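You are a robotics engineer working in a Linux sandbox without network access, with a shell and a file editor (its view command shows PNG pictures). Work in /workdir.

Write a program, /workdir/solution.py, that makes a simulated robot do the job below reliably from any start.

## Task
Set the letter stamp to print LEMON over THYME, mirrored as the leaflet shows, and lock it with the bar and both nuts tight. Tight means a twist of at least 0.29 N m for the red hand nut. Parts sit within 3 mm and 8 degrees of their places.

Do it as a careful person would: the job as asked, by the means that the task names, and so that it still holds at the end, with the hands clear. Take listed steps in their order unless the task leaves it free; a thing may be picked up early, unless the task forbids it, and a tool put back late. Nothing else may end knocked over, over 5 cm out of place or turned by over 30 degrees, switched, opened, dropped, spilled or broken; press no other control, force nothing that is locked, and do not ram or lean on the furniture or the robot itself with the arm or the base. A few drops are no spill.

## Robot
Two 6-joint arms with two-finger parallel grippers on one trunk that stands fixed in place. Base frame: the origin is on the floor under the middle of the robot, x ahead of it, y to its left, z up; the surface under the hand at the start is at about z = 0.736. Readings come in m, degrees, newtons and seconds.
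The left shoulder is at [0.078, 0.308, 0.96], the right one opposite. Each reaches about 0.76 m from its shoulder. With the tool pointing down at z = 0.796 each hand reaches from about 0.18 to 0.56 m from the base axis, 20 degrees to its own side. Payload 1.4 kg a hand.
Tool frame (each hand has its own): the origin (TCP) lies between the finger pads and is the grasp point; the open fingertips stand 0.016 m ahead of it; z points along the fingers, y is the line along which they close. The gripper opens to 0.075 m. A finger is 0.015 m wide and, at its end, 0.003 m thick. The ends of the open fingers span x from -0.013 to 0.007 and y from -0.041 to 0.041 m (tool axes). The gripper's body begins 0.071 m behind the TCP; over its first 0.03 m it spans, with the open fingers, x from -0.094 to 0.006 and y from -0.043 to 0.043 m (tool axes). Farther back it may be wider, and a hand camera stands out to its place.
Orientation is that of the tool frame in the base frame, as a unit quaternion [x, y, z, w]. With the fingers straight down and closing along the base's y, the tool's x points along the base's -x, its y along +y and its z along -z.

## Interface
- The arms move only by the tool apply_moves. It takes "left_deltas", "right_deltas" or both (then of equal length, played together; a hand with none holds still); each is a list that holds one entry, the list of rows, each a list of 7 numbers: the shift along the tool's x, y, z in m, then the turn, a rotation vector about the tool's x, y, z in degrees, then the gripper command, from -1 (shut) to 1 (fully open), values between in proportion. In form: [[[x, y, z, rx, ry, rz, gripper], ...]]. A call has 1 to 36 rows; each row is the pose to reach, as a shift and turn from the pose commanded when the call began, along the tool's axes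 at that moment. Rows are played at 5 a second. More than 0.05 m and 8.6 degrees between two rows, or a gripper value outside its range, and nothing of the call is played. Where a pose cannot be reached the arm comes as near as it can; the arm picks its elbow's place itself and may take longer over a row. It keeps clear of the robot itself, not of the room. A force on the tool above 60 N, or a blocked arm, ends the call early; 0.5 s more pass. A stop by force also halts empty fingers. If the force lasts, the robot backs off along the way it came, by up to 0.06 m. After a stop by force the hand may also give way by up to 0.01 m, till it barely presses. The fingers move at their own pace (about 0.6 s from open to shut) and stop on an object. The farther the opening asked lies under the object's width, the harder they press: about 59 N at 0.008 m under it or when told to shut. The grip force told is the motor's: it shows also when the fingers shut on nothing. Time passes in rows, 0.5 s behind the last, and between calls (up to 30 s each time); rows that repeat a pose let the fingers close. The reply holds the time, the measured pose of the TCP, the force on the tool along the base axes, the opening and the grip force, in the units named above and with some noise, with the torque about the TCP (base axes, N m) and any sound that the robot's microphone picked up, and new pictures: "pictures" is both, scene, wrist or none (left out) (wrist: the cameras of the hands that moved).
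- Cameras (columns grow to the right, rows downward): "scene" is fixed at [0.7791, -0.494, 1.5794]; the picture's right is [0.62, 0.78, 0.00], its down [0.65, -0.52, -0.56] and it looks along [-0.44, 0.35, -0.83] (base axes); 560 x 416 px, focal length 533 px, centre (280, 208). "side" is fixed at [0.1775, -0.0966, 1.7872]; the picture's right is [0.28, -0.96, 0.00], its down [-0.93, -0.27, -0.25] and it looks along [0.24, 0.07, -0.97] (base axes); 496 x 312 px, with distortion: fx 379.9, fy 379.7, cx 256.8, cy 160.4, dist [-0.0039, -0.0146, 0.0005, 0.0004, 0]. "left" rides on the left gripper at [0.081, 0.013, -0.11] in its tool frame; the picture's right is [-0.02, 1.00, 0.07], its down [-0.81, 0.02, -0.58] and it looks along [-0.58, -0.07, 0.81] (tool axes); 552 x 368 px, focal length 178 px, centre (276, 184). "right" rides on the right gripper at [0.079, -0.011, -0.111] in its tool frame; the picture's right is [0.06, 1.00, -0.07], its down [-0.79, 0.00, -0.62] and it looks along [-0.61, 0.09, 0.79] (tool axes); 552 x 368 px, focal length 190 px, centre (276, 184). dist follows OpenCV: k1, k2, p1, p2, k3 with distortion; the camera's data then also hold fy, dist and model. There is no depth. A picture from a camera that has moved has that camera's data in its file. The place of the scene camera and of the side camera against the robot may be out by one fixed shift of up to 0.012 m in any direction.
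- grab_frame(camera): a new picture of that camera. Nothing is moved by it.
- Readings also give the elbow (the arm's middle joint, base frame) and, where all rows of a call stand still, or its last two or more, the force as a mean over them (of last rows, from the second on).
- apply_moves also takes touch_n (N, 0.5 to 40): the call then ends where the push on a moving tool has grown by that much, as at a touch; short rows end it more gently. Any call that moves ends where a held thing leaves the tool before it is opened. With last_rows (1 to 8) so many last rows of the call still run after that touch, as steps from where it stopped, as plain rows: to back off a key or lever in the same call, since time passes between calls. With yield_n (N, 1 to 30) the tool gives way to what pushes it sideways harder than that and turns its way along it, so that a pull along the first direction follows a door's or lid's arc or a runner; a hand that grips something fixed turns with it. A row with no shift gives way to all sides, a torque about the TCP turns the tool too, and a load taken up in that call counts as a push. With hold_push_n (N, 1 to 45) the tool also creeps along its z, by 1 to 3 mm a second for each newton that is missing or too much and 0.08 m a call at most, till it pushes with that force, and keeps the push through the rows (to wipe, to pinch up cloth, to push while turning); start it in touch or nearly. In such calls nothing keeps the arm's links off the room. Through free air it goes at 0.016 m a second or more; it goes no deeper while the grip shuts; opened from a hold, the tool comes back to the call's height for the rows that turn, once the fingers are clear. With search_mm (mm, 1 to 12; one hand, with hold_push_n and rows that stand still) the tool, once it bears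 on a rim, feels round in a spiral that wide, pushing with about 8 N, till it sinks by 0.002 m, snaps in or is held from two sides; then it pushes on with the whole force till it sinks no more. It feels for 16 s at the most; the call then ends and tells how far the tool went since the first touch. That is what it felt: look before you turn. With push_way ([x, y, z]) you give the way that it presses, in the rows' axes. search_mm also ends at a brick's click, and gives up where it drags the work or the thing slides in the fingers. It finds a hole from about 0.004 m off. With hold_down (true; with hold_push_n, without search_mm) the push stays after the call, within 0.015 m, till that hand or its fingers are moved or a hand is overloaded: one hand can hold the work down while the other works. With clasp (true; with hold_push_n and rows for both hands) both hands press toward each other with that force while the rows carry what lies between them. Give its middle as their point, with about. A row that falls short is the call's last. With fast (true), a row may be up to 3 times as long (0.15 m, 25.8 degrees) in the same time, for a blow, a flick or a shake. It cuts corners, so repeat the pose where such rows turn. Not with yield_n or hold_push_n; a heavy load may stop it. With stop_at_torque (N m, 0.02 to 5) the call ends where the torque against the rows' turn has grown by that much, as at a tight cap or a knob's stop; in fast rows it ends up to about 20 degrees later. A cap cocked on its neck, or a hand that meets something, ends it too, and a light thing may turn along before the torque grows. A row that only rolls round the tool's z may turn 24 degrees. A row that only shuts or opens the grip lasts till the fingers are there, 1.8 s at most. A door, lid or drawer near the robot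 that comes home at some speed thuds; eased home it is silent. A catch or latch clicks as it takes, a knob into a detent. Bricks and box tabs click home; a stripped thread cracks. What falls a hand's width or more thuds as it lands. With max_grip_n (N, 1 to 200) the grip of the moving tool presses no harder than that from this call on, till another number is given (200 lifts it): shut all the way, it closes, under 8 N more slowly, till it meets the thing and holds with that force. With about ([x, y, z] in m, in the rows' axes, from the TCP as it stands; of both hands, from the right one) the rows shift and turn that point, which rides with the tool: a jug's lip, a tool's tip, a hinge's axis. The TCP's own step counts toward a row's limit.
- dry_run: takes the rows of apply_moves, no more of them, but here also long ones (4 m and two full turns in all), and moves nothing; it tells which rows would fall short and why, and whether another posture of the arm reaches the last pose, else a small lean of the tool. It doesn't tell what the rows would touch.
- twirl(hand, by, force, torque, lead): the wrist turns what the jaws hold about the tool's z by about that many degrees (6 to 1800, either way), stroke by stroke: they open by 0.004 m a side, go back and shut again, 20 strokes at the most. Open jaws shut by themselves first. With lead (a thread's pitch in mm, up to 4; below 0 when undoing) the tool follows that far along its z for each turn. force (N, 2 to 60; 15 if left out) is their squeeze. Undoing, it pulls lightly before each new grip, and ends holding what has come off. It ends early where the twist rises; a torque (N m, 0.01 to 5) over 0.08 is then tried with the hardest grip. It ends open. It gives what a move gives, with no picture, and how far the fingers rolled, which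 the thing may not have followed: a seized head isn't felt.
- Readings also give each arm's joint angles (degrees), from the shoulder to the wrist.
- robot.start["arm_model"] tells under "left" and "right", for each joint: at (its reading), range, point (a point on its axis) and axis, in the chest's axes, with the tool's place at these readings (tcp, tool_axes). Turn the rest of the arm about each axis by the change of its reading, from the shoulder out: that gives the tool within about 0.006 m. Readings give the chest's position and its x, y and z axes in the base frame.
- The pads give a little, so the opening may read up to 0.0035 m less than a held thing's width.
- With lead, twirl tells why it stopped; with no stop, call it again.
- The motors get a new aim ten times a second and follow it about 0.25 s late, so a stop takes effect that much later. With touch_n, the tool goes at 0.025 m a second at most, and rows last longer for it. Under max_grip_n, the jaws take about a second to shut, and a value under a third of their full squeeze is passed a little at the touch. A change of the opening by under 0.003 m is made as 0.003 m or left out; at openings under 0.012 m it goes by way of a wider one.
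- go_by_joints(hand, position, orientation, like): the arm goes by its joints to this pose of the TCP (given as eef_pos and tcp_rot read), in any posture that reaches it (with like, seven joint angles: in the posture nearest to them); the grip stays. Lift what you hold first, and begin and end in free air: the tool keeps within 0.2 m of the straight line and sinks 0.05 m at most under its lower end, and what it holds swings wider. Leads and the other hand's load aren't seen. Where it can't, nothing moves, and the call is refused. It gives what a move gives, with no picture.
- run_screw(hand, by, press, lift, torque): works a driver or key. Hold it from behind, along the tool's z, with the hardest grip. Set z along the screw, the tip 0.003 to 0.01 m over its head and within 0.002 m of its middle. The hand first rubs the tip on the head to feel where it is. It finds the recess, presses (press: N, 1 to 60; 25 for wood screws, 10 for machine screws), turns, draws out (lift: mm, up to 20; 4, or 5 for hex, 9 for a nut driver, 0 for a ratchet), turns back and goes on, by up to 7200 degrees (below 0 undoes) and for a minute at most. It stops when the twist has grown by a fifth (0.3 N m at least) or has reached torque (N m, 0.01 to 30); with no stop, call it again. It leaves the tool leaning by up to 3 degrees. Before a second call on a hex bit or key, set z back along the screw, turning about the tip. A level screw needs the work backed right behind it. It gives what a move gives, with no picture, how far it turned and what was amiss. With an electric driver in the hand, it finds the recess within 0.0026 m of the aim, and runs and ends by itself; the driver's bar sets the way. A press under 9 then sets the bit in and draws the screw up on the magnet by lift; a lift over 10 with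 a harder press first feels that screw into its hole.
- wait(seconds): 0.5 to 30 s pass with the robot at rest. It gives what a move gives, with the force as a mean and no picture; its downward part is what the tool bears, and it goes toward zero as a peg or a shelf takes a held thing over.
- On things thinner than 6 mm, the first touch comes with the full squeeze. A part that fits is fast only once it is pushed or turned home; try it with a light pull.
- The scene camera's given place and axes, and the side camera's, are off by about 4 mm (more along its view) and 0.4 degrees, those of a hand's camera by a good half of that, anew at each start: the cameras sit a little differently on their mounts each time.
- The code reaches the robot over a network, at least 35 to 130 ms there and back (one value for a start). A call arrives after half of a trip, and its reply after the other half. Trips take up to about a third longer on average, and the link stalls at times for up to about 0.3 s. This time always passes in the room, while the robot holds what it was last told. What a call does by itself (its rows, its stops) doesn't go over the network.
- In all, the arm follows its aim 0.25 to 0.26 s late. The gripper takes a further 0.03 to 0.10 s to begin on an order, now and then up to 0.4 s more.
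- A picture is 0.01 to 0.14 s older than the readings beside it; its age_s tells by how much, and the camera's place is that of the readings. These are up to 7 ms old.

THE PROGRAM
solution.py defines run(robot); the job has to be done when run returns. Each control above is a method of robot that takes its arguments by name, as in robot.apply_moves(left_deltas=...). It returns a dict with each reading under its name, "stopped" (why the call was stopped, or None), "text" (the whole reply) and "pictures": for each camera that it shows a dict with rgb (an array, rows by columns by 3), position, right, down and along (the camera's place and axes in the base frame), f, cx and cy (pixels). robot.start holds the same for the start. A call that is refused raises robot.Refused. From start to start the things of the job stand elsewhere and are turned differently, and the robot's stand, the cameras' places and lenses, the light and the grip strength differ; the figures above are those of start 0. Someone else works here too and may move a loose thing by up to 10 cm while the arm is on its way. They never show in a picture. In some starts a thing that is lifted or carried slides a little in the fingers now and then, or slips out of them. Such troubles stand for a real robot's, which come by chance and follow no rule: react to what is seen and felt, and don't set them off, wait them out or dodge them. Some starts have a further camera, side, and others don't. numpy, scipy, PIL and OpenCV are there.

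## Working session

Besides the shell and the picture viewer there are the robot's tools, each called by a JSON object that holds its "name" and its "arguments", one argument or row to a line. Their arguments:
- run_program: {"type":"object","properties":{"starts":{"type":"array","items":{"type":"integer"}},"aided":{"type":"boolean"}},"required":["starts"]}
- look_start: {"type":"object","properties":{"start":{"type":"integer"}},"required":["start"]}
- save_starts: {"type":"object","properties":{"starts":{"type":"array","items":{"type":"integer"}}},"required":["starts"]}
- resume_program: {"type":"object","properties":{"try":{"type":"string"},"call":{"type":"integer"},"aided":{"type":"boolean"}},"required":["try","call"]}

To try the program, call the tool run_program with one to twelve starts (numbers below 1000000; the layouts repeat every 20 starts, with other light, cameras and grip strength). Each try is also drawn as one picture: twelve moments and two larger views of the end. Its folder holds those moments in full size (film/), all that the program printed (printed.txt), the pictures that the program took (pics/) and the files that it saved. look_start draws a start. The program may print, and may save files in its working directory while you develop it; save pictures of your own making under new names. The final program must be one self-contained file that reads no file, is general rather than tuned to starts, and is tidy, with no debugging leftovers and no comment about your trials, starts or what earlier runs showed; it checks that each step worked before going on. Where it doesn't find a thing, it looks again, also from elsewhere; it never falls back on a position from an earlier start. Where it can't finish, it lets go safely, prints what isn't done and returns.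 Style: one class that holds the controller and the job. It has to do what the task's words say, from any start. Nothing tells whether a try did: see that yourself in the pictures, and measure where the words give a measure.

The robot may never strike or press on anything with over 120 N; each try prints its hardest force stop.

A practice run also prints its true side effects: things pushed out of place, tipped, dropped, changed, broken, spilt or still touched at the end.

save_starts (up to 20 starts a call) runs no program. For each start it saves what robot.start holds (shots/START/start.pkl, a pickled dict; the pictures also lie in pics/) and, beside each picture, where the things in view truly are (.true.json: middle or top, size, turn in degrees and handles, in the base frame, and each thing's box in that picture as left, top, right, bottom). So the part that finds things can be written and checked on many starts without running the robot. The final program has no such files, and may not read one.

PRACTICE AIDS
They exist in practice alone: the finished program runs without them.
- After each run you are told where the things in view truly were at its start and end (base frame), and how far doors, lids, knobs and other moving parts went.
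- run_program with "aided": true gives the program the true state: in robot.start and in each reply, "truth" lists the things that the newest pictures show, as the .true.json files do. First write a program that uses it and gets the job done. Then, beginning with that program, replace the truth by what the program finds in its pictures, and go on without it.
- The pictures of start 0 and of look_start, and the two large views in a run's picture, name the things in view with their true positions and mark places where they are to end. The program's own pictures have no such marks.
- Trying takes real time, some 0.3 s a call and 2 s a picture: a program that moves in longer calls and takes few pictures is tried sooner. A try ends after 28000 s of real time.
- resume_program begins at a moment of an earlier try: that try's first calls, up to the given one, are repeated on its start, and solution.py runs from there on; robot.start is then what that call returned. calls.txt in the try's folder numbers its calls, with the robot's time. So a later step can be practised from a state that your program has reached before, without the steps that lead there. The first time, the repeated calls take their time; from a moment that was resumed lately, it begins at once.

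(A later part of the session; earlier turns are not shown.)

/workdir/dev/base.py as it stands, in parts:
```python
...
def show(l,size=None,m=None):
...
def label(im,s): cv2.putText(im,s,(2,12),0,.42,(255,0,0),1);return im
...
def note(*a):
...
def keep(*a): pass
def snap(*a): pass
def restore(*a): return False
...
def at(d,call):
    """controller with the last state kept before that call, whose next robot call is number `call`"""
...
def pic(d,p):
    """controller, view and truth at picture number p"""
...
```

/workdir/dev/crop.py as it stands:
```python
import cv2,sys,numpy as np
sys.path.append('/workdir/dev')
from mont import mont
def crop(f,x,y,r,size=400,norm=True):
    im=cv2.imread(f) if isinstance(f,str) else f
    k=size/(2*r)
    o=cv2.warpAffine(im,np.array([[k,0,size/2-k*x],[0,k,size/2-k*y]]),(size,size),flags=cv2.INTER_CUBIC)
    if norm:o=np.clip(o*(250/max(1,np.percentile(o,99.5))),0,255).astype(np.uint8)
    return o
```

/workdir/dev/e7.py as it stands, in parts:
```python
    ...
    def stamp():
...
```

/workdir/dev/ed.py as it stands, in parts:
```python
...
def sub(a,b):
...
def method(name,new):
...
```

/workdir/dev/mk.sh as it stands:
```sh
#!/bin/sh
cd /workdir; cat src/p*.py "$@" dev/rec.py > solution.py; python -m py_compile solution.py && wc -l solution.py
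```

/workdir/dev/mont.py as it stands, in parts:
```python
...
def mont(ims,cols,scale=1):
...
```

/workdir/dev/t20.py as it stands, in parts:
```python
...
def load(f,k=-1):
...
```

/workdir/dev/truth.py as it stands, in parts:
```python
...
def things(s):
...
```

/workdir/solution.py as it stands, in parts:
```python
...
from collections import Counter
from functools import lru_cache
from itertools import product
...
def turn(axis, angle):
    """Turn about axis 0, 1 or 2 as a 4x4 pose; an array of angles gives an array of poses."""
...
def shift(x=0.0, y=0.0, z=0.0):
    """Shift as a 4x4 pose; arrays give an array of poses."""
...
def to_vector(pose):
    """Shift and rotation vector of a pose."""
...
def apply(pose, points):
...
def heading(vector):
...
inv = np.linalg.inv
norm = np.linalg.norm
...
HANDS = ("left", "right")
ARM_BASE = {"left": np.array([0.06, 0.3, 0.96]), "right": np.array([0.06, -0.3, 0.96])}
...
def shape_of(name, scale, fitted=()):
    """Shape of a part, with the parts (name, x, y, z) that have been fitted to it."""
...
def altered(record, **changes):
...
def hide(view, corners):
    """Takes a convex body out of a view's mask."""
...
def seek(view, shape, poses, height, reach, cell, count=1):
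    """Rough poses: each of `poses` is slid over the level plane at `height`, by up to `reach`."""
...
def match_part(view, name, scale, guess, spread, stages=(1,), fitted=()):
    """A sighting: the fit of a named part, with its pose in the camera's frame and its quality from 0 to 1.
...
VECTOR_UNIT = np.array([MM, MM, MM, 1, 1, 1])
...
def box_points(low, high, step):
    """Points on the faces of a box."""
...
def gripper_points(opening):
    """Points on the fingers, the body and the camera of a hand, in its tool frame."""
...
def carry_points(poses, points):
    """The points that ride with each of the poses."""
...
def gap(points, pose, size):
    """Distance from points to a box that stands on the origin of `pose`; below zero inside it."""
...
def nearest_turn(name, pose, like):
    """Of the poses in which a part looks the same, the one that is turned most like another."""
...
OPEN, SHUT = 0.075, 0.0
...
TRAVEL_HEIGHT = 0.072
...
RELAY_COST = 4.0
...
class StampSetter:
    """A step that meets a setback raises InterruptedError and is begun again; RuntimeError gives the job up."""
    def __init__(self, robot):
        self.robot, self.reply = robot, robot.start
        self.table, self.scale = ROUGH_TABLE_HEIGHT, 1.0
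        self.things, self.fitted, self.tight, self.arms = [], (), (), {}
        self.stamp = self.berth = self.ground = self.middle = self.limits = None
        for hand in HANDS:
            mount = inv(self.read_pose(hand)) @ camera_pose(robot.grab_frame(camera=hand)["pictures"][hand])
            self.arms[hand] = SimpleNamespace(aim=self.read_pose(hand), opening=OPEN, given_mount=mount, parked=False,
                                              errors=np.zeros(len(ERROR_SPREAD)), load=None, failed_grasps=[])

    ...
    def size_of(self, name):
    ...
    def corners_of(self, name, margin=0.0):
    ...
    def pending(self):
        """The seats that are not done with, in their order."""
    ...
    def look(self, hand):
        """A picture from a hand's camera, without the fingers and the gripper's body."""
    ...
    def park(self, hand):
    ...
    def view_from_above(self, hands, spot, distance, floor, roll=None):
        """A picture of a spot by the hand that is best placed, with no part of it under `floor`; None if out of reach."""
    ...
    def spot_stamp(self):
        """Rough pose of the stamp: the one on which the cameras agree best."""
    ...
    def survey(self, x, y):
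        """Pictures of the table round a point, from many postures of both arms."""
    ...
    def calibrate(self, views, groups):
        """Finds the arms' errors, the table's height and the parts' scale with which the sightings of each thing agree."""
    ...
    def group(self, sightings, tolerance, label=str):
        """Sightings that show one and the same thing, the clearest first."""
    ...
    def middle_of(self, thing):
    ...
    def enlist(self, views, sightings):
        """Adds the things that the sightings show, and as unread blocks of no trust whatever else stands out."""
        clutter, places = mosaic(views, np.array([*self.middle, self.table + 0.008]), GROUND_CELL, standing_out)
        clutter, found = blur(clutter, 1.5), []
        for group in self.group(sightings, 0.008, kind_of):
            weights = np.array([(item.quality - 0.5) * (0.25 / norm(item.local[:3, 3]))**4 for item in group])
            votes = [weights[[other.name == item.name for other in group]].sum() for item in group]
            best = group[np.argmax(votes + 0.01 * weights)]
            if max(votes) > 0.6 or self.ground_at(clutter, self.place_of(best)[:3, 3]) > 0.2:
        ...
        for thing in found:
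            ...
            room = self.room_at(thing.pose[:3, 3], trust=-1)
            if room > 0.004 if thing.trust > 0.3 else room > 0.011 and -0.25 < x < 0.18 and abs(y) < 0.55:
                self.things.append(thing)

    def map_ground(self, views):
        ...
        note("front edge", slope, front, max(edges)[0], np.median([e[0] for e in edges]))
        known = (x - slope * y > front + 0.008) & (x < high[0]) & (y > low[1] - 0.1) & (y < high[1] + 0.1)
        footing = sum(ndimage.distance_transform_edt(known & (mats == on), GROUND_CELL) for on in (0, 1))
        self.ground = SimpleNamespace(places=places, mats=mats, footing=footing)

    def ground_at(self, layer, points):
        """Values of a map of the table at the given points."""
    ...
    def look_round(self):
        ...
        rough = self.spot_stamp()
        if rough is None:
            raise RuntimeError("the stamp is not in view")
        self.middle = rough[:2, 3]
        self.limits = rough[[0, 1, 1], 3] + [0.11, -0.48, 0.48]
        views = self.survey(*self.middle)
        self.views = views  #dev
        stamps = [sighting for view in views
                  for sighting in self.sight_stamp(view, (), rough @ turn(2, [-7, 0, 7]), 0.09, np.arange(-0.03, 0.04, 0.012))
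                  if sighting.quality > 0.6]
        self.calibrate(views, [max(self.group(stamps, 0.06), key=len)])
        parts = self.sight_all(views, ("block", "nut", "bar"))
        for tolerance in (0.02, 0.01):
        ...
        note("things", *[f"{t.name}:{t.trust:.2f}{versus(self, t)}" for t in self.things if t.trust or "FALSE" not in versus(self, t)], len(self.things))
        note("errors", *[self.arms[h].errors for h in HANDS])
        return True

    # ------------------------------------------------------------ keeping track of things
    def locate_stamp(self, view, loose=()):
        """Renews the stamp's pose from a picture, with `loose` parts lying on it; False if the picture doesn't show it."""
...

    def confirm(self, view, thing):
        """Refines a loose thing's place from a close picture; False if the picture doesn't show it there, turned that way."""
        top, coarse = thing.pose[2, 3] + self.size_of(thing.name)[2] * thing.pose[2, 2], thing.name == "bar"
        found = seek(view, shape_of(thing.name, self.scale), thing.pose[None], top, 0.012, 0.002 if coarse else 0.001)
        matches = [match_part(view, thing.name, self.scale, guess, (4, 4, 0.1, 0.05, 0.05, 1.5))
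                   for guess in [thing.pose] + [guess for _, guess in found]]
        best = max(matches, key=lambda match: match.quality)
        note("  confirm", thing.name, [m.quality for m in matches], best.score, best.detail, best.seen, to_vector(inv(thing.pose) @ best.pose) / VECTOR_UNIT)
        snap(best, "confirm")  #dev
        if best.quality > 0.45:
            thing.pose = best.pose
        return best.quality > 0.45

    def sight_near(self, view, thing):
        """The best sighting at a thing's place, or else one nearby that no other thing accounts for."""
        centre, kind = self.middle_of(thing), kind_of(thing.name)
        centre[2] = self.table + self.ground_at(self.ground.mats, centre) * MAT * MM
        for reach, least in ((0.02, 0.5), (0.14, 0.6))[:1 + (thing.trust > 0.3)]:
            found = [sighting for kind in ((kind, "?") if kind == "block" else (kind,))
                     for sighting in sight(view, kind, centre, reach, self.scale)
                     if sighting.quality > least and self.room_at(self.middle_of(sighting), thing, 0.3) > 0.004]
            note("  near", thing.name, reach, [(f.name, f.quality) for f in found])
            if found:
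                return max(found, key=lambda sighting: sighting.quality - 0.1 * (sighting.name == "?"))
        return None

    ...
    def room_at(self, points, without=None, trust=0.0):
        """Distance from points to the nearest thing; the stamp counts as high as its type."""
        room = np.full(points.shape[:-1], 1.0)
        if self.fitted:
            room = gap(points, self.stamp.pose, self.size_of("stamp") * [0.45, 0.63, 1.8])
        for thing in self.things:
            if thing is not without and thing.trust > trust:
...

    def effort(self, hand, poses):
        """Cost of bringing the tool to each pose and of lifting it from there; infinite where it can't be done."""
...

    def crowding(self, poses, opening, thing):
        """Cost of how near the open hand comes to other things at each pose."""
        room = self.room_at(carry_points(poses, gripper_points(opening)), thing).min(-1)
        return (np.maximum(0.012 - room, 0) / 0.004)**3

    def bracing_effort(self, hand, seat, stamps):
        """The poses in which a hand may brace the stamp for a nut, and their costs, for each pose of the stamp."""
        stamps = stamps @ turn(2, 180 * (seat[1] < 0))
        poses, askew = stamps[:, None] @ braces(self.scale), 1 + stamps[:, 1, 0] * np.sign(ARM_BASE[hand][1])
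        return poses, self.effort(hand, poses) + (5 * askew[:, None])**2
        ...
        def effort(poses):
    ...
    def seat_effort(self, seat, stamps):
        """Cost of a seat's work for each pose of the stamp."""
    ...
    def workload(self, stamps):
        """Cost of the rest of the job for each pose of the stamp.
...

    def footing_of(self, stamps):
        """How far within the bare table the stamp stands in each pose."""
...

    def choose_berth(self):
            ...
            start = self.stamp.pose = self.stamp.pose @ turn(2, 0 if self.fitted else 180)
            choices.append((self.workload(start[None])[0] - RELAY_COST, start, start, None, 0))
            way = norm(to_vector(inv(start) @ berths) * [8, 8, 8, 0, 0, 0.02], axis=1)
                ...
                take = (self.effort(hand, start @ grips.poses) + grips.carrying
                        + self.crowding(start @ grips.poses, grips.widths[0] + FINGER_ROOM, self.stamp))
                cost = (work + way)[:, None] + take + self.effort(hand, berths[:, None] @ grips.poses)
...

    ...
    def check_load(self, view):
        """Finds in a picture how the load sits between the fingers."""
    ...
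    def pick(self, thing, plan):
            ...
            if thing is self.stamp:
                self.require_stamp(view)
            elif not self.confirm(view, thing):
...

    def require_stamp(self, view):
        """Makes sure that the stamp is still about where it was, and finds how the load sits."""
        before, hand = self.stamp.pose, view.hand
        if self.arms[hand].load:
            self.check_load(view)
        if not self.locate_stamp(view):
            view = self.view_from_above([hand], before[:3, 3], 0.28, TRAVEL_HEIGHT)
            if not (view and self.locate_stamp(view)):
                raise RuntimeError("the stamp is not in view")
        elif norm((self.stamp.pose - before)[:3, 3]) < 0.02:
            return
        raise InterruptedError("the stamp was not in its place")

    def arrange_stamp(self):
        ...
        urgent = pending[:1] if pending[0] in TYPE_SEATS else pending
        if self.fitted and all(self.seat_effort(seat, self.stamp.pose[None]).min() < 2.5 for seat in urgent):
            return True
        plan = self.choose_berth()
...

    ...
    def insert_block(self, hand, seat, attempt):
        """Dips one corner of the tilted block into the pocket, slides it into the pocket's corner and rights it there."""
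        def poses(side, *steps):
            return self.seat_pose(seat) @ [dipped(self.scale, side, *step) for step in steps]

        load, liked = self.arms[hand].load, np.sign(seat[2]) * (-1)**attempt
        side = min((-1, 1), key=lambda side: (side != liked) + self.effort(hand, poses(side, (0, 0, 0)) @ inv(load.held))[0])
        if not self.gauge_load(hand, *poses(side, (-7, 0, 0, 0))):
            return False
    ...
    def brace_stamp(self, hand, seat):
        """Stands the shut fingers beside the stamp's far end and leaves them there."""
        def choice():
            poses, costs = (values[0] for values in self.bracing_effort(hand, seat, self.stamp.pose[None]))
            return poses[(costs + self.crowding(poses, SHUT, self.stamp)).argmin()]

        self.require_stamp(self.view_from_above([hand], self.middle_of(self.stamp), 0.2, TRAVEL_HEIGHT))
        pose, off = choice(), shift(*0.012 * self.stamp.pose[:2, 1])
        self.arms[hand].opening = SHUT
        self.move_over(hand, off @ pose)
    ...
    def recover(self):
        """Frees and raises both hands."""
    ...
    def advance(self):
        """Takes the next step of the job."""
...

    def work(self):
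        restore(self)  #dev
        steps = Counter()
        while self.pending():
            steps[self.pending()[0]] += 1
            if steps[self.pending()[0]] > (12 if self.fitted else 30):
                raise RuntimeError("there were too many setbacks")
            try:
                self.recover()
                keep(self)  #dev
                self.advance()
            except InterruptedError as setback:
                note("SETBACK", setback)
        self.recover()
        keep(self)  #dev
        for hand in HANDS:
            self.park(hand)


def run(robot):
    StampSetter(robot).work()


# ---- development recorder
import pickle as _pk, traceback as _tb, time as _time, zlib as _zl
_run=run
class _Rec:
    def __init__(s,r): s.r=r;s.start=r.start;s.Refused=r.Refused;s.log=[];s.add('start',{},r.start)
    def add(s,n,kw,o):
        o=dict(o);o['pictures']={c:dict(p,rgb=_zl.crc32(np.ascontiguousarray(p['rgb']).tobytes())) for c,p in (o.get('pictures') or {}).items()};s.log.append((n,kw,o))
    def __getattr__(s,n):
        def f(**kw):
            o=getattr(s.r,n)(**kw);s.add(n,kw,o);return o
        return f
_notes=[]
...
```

```bash
cd /workdir; cat > dev/sn.py <<'E'
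# sn.py run:call,call,... [run:...]  fit snaps
exec(open('/workdir/dev/base.py').read())
ims=[]
for arg in sys.argv[1:]:
    d,cs=arg.split(':');F=open(f'/workdir/runs/{d}/snaps.pkl','rb');S=[]
    try:
        while 1:S.append(pickle.load(F))
    except EOFError:pass
    for c,t,a,b in [s for s in S if str(s[0]) in cs.split(',')]:
        a=a.astype(np.float32);m=np.percentile(a,99.5);ims+=[label(show(a,160,m),str(c)),label(show(b.astype(np.float32),160,m),t)]
cv2.imwrite('/workdir/dev/a.png',mont(ims,8))
E
for r in 031_start0 031_start4; do grep -B1 "was not in its place" runs/$r/notes.txt | grep confirm | cut -c1-110 | head -7; done; python dev/sn.py 031_start0:102,108,141,280,286,299 031_start4:545,553,557,575,585,113
```

```text
[102 p44 188s]   confirm L [0.42 0.41] 0.46 0.92 1 [0.37 -0.98 0 -0 0 1.1]
[108 p47 206s]   confirm L [0.37 0.38] 0.4 0.96 1 [-0.41 -1.3 -0 -0 0 0.63]
[141 p57 267s]   confirm E [0.43 0.44] 0.54 0.81 1 [-1.3 0.09 0 -0 -0 -0.56]
[280 p93 488s]   confirm T [-0.06 0.12] 0.19 0.66 1 [6.2 1.5 -0 -0 -0 -0.54]
[286 p96 494s]   confirm T [0.27 0.16] 0.36 0.75 1 [0.96 -1.6 -0 0 0 0.22]
[292 p99 501s]   confirm T [0.3 0.02] 0.43 0.69 1 [0.84 -1 -0 0 0 0.33]
[299 p102 514s]   confirm T [0.23 0.21] 0.32 0.72 1 [-2 -0.43 0 0 -0 0.18]
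[545 p171 840s]   confirm E [0.01 0.1] 0.2 0.53 1 [5.8 -13.8 -0.05 0 0 -2.3]
[553 p174 850s]   confirm E [0.01 0.43] 0.49 0.87 1 [5.9 -8.6 -0.08 0.01 0.01 -1.2]
[557 p176 855s]   confirm E [0 0.44] 0.48 0.91 1 [3.2 -9.2 -0.05 0 0.01 0.25]
[561 p178 860s]   confirm E [0.01 0.43] 0.48 0.89 1 [3.4 -8.4 -0.03 0 0.01 -0.52]
[565 p180 866s]   confirm E [0.01 0.41] 0.46 0.88 1 [3.6 -9 -0.04 0 0.01 -0.42]
[569 p182 871s]   confirm E [0 0.38] 0.44 0.86 1 [2.9 -9.4 -0.05 0 0.01 -0.53]
[575 p185 878s]   confirm E [0.01 0.08] 0.14 0.58 1 [4.6 -13.6 -0.04 0 0 -2]
```

View /workdir/dev/a.png

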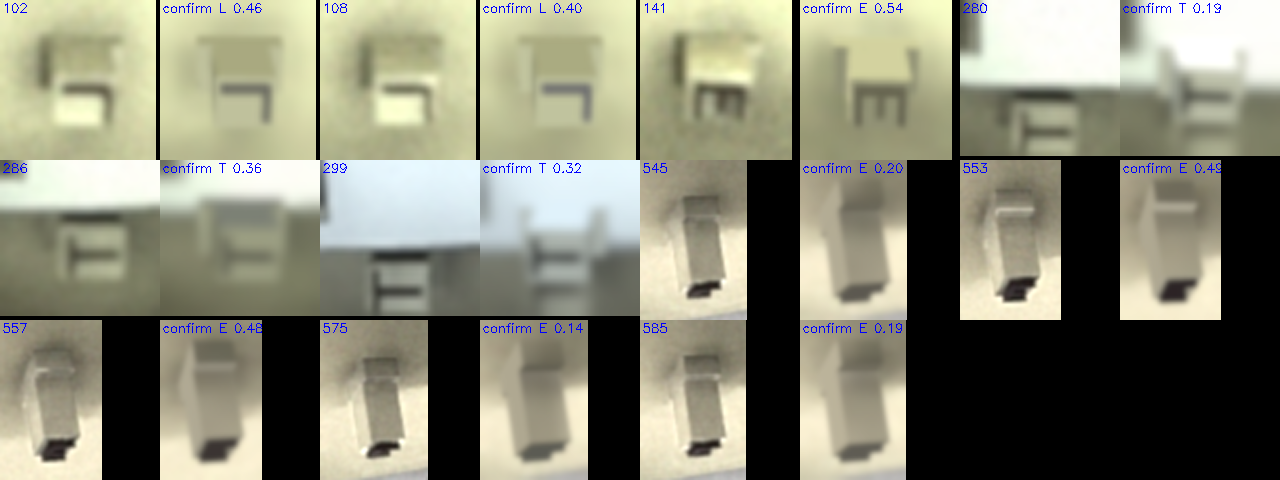

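```bash
cd /workdir; python - <<'E'
exec(open('/workdir/dev/ed.py').read())
method('confirm','''
    def confirm(self, view, thing):
        """Refines a loose thing's place from a close picture; False if the picture doesn't show it there, turned that way.

        The thing is sought on the level, or, if it is seen from low down, on a slope that faces the camera.
        """
        ray = (thing.pose - view.pose)[:3, 3]
        line = view.pose[:3, 3] + np.outer(np.linspace(0, 0.93, 30), ray)
        for other in self.things:
            if other is not thing and other.trust > 0.3 and gap(line, other.pose, self.size_of(other.name)).min() < 0.003:
                hide(view, apply(other.pose, self.corners_of(other.name, 0.001)))
        slope = max(0.0, 45 - np.degrees(np.arcsin(-ray[2] / norm(ray))))
        frame = turn(1, slope) @ turn(2, -heading(ray))
        view, pose = altered(view, pose=frame @ view.pose), frame @ thing.pose
        top = apply(pose, [0, 0, self.size_of(thing.name)[2]])[2]
        found = seek(view, shape_of(thing.name, self.scale), pose[None], top, 0.014, 0.002 if thing.name == "bar" else 0.001)
        matches = [match_part(view, thing.name, self.scale, guess, (4, 4, 0.1, 0.05, 0.05, 0.3 if slope else 1.5))
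                   for guess in [pose] + [guess for _, guess in found]]
        best = max(matches, key=lambda match: match.quality)
        note("  confirm", thing.name, [m.quality for m in matches], best.score, best.detail, best.seen, to_vector(inv(pose) @ best.pose) / VECTOR_UNIT)
        snap(best, "confirm")  #dev
        if best.quality > 0.3:
            thing.pose = inv(frame) @ best.pose
        return best.quality > 0.3
''')
method('footing_of','''
    def rim_of(self, stamps):
        """Points round the stamp's foot in each pose."""
        length, width, _ = self.size_of("stamp")
        return carry_points(stamps, box_points((-length / 2, -width / 2, 0.002), (length / 2, width / 2, 0.002), 0.02))

    def footing_of(self, stamps):
        """How far within the bare table the stamp stands in each pose."""
        return self.ground_at(self.ground.footing * (1 - self.ground.mats), self.rim_of(stamps)).min(-1)

    def overhangs(self):
        return self.ground_at(self.ground.inside, self.rim_of(self.stamp.pose)).min() < 0
''')
sub('''SimpleNamespace(places=places, mats=mats, footing=footing)''','''SimpleNamespace(places=places, mats=mats, footing=footing, inside=inside)''')
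sub('''        known = (x - slope * y > front + 0.008) &''','''        inside = x - slope * y - front
        known = (inside > 0.008) &''')
sub('''choices.append((self.workload(start[None])[0] - RELAY_COST, start''','''choices.append((self.workload(start[None])[0] + RELAY_COST * (10 * self.overhangs() - 1), start''')
sub('''        if self.fitted and all(self.seat_effort(seat, self.stamp.pose[None]).min() < 2.5 for seat in urgent):
''','''        handy = all(self.seat_effort(seat, self.stamp.pose[None]).min() < 2.5 for seat in urgent)
        if self.fitted and handy and not self.overhangs():
''')
sub('''        load, liked = self.arms[hand].load, np.sign(seat[2]) * (-1)**attempt
        side = min((-1, 1), key=lambda side: (side != liked) + self.effort(hand, poses(side, (0, 0, 0)) @ inv(load.held))[0])
''','''        def cost(side):
            pushed = self.stamp.pose @ shift(y=0.008 * side)
            room = min(self.footing_of(pushed), self.room_at(self.rim_of(pushed), self.stamp, bare=True).min(), 0.03)
            inward = side * seat[2] < 0
            return (self.effort(hand, poses(side, (0, 0, 0)) @ inv(load.held))[0]
                    + (-1)**attempt * (inward * (1.5 if len(self.fitted) > 4 else 0.2) + ((0.03 - room) / 0.015)**2))

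        load = self.arms[hand].load
        side = min((-1, 1), key=cost)
''')
sub('''        """Dips one corner of the tilted block into the pocket, slides it into the pocket's corner and rights it there."""''',
'''        """Dips one corner of the tilted block into the pocket, slides it into the pocket's corner and rights it there.

        That pushes the stamp a little toward the corner's side, so the side with more room is taken.
        """''')
sub('''        if self.fitted:
            room = gap(points, self.stamp.pose, self.size_of("stamp") * [0.45, 0.63, 1.8])
''','')
sub(''', self.stamp, bare=True)''',''', self.stamp)''')
method('crowding','''
    def crowding(self, poses, opening, thing):
        """Cost of how near the open hand comes to other things and to the set type at each pose."""
        points = carry_points(poses, gripper_points(opening))
        room = self.room_at(points, thing)
        if self.fitted:
            room = np.minimum(room, gap(points, self.stamp.pose, self.size_of("stamp") * [0.45, 0.63, 1.8]))
        return (np.maximum(0.012 - room.min(-1), 0) / 0.004)**3
''')
method('require_stamp','''
    def require_stamp(self, view):
        """Makes sure that the stamp is still about where it was, and finds how the load sits."""
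        before, hand = self.stamp.pose, view.hand
        if self.arms[hand].load:
            self.check_load(view)
        if not self.locate_stamp(view):
            self.search_stamp(hand)
        elif norm((self.stamp.pose - before)[:3, 3]) < 0.02:
            return
        raise InterruptedError("the stamp was not in its place")
''')
sub('''    def confirm(self, view, thing):''','''    def search_stamp(self, hand):
        """Looks for the stamp from higher up and from several sides, also where the fixed cameras see it."""
        for roll, distance in product((0, 70, -70), (0.28, 0.2)):
            rough = self.spot_stamp() if roll and distance < 0.25 else None
            if rough is not None:
                self.stamp.pose = nearest_turn("stamp", rough, self.stamp.pose)
            view = self.view_from_above([hand], self.stamp.pose[:3, 3], distance, TRAVEL_HEIGHT, roll)
            if view and self.locate_stamp(view):
                return
        raise RuntimeError("the stamp is not in view")

    def confirm(self, view, thing):''')
sub('''        if rough is None:
            raise RuntimeError("the stamp is not in view")
''','''        if rough is None:
            for hand in HANDS:
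                self.view_from_above([hand], np.array([0.48, ARM_BASE[hand][1] / 3, self.table]), 0.3, 0.15)
                rough = self.spot_stamp() if rough is None else rough
        if rough is None:
            raise RuntimeError("the stamp is not in view")
''')
sub('''        self.stamp = self.berth = self.ground = self.middle = self.limits = None
''','''        self.stamp = self.berth = self.ground = self.middle = None
        self.limits = (0.5, -0.4, 0.4)
''')
sub('''        self.calibrate(views, [max(self.group(stamps, 0.06), key=len)])
''','''        if len(stamps) < 3:
            raise InterruptedError("the stamp was not seen clearly")
        self.calibrate(views, [max(self.group(stamps, 0.06), key=len)])
''')
sub('''        note("errors", *[self.arms[h].errors for h in HANDS])
        return True
''','''        note("errors", *[self.arms[h].errors for h in HANDS])
''')
sub('''                views = self.survey(*self.middle)
                self.enlist''','''                views = self.survey(*self.middle + [0.06 * (3 - 2 * searches), 0])
                self.enlist''')
sub('''-0.25 < x < 0.18''','''-0.28 < x < 0.26''')
sub('''        self.require_stamp(self.view_from_above([hand], self.middle_of(self.stamp), 0.2, TRAVEL_HEIGHT))
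        pose, off = choice(), shift(*0.012 * self.stamp.pose[:2, 1])
''','''        self.require_stamp(self.view_from_above([hand], self.middle_of(self.stamp), 0.2, TRAVEL_HEIGHT) or self.look(hand))
        poses, costs = (values[0] for values in self.bracing_effort(hand, seat, self.stamp.pose[None]))
        pose = poses[(costs + self.crowding(poses, SHUT, self.stamp)).argmin()]
        off = shift(*0.012 * np.sign(seat[1]) * self.stamp.pose[:2, 1])
''')
sub('''        def choice():
            poses, costs = (values[0] for values in self.bracing_effort(hand, seat, self.stamp.pose[None]))
            return poses[(costs + self.crowding(poses, SHUT, self.stamp)).argmin()]

''','')
method('work','''
    def work(self):
        restore(self)  #dev
        steps = Counter()
        while self.pending():
            steps[self.pending()[0]] += 1
            if steps[self.pending()[0]] > (14 if self.fitted else 30):
                raise RuntimeError("there were too many setbacks")
            try:
                self.recover()
                keep(self)  #dev
                self.advance()
            except (InterruptedError, self.robot.Refused) as setback:
                note("SETBACK", setback)

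    def withdraw(self):
        """Lets go of everything and takes both hands clear."""
        for _ in range(3):
            with suppress(InterruptedError, RuntimeError, self.robot.Refused):
                self.recover()
                keep(self)  #dev
                for hand in HANDS:
                    self.arms[hand].opening, self.arms[hand].parked = OPEN, False
                    self.park(hand)
                return

    def run(self):
        try:
            self.work()
        except RuntimeError as reason:
            note("GAVE UP", reason)
            print(f"Not done, as {reason}: " + ", ".join(seat[0] for seat in self.pending()))
        self.withdraw()
''')
sub('StampSetter(robot).work()','StampSetter(robot).run()')
sub('from functools import','from contextlib import suppress\nfrom functools import')
E
sh dev/mk.sh; python -m pyflakes solution.py 2>&1 | head; cat > dev/t39.py <<'E'
exec(open('/workdir/dev/base.py').read())
for d,p,n in [('031_start0',p,'T') for p in (93,96,99,102)]+[('031_start4',p,'E') for p in (171,174,176,185)]:
    J,v,T=pic(d,p);J2=at(d,J.robot.k+1);t=[t for t in J2.things if t.name==n and t.trust>.3][0];J.confirm(v,t) if J.things.__setitem__(slice(None),J2.things) is None else 0
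E
python dev/t39.py | sed 's/np.float64//g; s/\([0-9]\.[0-9][0-9]\)[0-9]*/\1/g'
```

```text
1910 solution.py
python3.13: No module named pyflakes
  confirm T [(0.44), (0.42)] 0.47 0.95 0.5 [-2.42, 1.48, 0.0, 0.0, -0.0, 0.1]
  confirm T [(0.76), (0.75)] 0.78 0.97 0.42 [1.33, -2.52, -0.0, 0.0, -0.0, 0.37]
  confirm T [(0.71), (0.70)] 0.73 0.97 0.4 [1.31, -2.52, -0.0, 0.0, -0.0, 0.35]
  confirm T [(0.25), (0.23)] 0.36 0.7 0.53 [-1.82, -0.43, 0.0, 0.0, -0.0, -0.02]
  confirm E [(0.00), (0.28)] 0.39 0.74 1.0 [2.51, -5.81, -2.61, -0.0, 0.01, -0.03]
  confirm E [(0.01), (0.53)] 0.59 0.91 1.0 [4.67, -5.8, -1.63, -0.0, 0.03, -0.1]
  confirm E [(0.01), (0.53)] 0.57 0.93 1.0 [2.16, -6.05, -1.61, -0.0, 0.02, -0.06]
  confirm E [(0.00), (0.18)] 0.31 0.59 1.0 [2.1, -5.53, -2.45, -0.01, 0.03, -0.08]
```

```bash
cd /workdir && ls && wc -l src/* && cat dev/mk.sh dev/nt.sh dev/ed.py dev/rs.py && cat dev/rec.py
```

```text
__pycache__
dev
pics
runs
shots
solution.py
src
start0
  112 src/p1_geom.py
  123 src/p2_shapes.py
  344 src/p3_vision.py
  179 src/p4_plan.py
  202 src/p5_job.py
  298 src/p6_look.py
  182 src/p7_plan.py
  412 src/p8_do.py
 1852 total
#!/bin/sh
cd /workdir; cat src/p*.py "$@" dev/rec.py > solution.py; python -m py_compile solution.py && wc -l solution.py
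#!/bin/sh
# nt.sh run [grep -E pattern] : short notes
grep -E -e "${2:-.}" /workdir/runs/$1/notes.txt | grep -v -e settle -e keep | sed 's/^\[\([0-9]*\) \(p[0-9]*\) [0-9]*s\] */\1 \2 /' | cut -c1-${3:-200}
import re,glob
def _file(pat):
    F=[f for f in sorted(glob.glob('/workdir/src/p*.py')) if re.search(pat,open(f).read(),re.M)];assert len(F)==1,(pat,F);return F[0]
def sub(a,b):
    f=_file(re.escape(a));s=open(f).read();assert s.count(a)==1,(f,a,s.count(a));open(f,'w').write(s.replace(a,b))
def method(name,new):
    f=_file(r'^    def '+name+r'\(');s=open(f).read();m=re.search(r'^    def '+name+r'\(.*?(?=\n+    def |\n+    # ---|\n+def |\n+class |\n*\Z)',s,re.S|re.M)
    a,b=s[:m.start()],s[m.end():]
    open(f,'w').write(a+new.strip('\n')+b if new.strip() else a.rstrip('\n')+b)
def function(name,new):
    f=_file(r'^def '+name+r'\(');s=open(f).read();m=re.search(r'^def '+name+r'\(.*?(?=\n+[^\s]|\n*\Z)',s,re.S|re.M)
    a,b=s[:m.start()],s[m.end():]
    open(f,'w').write(a+new.strip('\n')+b if new.strip() else a.rstrip('\n')+b)
# rs.py run call [extra files]: builds solution.py with the state kept at that call
import sys,pickle,zlib,base64,os
d=f'/workdir/runs/{sys.argv[1]}';F=open(d+'/states.pkl','rb');S=[]
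try:
    while 1:S.append(pickle.load(F))
except EOFError:pass
off=int(open(d+'/calls.txt').read().strip().split('\n')[-1].split()[0])-len(pickle.load(open(d+'/log.pkl','rb')))+1
c,s=[(c,s) for c,s in S if c<=int(sys.argv[2])][-1];print([c for c,s in S],'state',c,'RESUME CALL',c+off)
open('/tmp/state.py','w').write('\n_STATE='+repr(base64.b64encode(zlib.compress(pickle.dumps(s))))+'\n')
os.system('sh /workdir/dev/mk.sh /tmp/state.py '+' '.join(sys.argv[3:]))


# ---- development recorder
import pickle as _pk, traceback as _tb, time as _time, zlib as _zl
_run=run
class _Rec:
    def __init__(s,r): s.r=r;s.start=r.start;s.Refused=r.Refused;s.log=[];s.add('start',{},r.start)
    def add(s,n,kw,o):
        o=dict(o);o['pictures']={c:dict(p,rgb=_zl.crc32(np.ascontiguousarray(p['rgb']).tobytes())) for c,p in (o.get('pictures') or {}).items()};s.log.append((n,kw,o))
    def __getattr__(s,n):
        def f(**kw):
            o=getattr(s.r,n)(**kw);s.add(n,kw,o);return o
        return f
_notes=[]
def note(*a):
    _notes.append(f"[{len(_R.log)-1} p{sum(bool(l[2]['pictures']) for l in _R.log)-1} {[l[2]['t'] for l in _R.log if 't' in l[2]][-1]:.0f}s] "+' '.join(_fmt(x) for x in a))
def run(robot):
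    global _R
    _R=_Rec(robot);t0=_time.process_time()
    try: _run(_R)
    except Exception: _notes.append(_tb.format_exc());print(_notes[-1][-120:])
    finally:
        note('cpu',_time.process_time()-t0)
        _pk.dump(_R.log,open('log.pkl','wb'));open('notes.txt','w').write('\n'.join(_notes)+'\n')
def tname(t):
    n=t['name'];return 'stamp' if 'stamp block' in n else 'nut' if 'nut' in n else 'bar' if 'bar' in n else n[7].upper() if 'block' in n else 'mat'
def versus(J,th,back=None):
    c=J.middle_of(th);L=[l[2]['truth'] for l in _R.log if l[2].get('truth') and l[2]['pictures']];T=sum(L[-1:] if th.checked else L,[])
    T=[t for t in T if tname(t)!='mat']
    if not T: return ''
    t=min(T,key=lambda t:norm(c[:2]-t['centre'][:2]));e=(c-t['centre'])*1000
    if norm(e[:2])>25: return '(FALSE)'
    return '('+('' if tname(t)==th.name else '!'+tname(t)+' ')+f"{e[0]:.0f},{e[1]:.0f},{e[2]:.0f};{wrap(heading(th.pose[:,0])-t['yaw'],SYMMETRY.get(th.name,360)):.0f}"+(f";T{t['tilt']}" if t['tilt'] else '')+')'
_snaps=[]
def snap(m,tag):
    if hasattr(m,'debug'):
        _snaps.append((len(_R.log)-1,f'{tag} {m.name} {m.score:.2f}',m.debug[0].astype(np.float16),m.debug[1].astype(np.float16)));_pk.dump(_snaps[-1],open('snaps.pkl','ab'))
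def keep(J):
    note('keep');_pk.dump((len(_R.log)-1,{k:v for k,v in vars(J).items() if k not in('robot','reply','views')}),open('states.pkl','ab'))
    open('notes.txt','w').write('\n'.join(_notes)+'\n')
def restore(J):
    if '_STATE' not in globals(): return False
    import base64;vars(J).update(_pk.loads(_zl.decompress(base64.b64decode(_STATE))));[vars(a).setdefault("failed_grasps",[]) for a in J.arms.values()];return True
def seated(J,seat):
    T=[l[2]['truth'] for l in _R.log if l[2].get('truth')][-1:];T=sum(T,[]);S=[t for t in T if tname(t)=='stamp']
    if not S: return ''
    s=S[0];y=heading(J.stamp.pose[:,0]);P=shift(*s['centre'][:2],s['foot_top_z'][0])@turn(2,y+wrap(s['yaw']-y,180))@shift(*np.multiply(seat[1:],s['size'][0]/180))
    C=[(apply(inv(P),t['centre'])*1000-[0,0,J.size_of(seat[0])[2]*500],wrap(t['yaw']-heading(P[:,0])),t['tilt']) for t in T if tname(t)==seat[0]]
    if not C: return 'unseen'
    e,y,t=min(C,key=lambda c:norm(c[0]));return f'true {e.round(1).tolist()} yaw {y:.0f} tilt {t}'
def _fmt(x,n=2):
    if isinstance(x,(float,np.floating)): return f'{round(float(x),n):g}'
    if isinstance(x,(list,tuple,np.ndarray)) and np.ndim(np.array(x,object)): return '['+' '.join(_fmt(y,1 if isinstance(y,(float,np.floating)) and abs(y)>1 else 2) for y in x)+']'
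    return str(x)
SPY=True
def spy(J,hand,seat):
    if not SPY or 'truth' not in J.reply: return ''
    T=J.robot.grab_frame(camera=hand)['truth'];return seated(J,seat)+str([(t['yaw'],t['tilt']) for t in T if tname(t)=='stamp'])+str([(tname(t),t['tilt']) for t in T if t['tilt']>2 and len(tname(t))==1])
```

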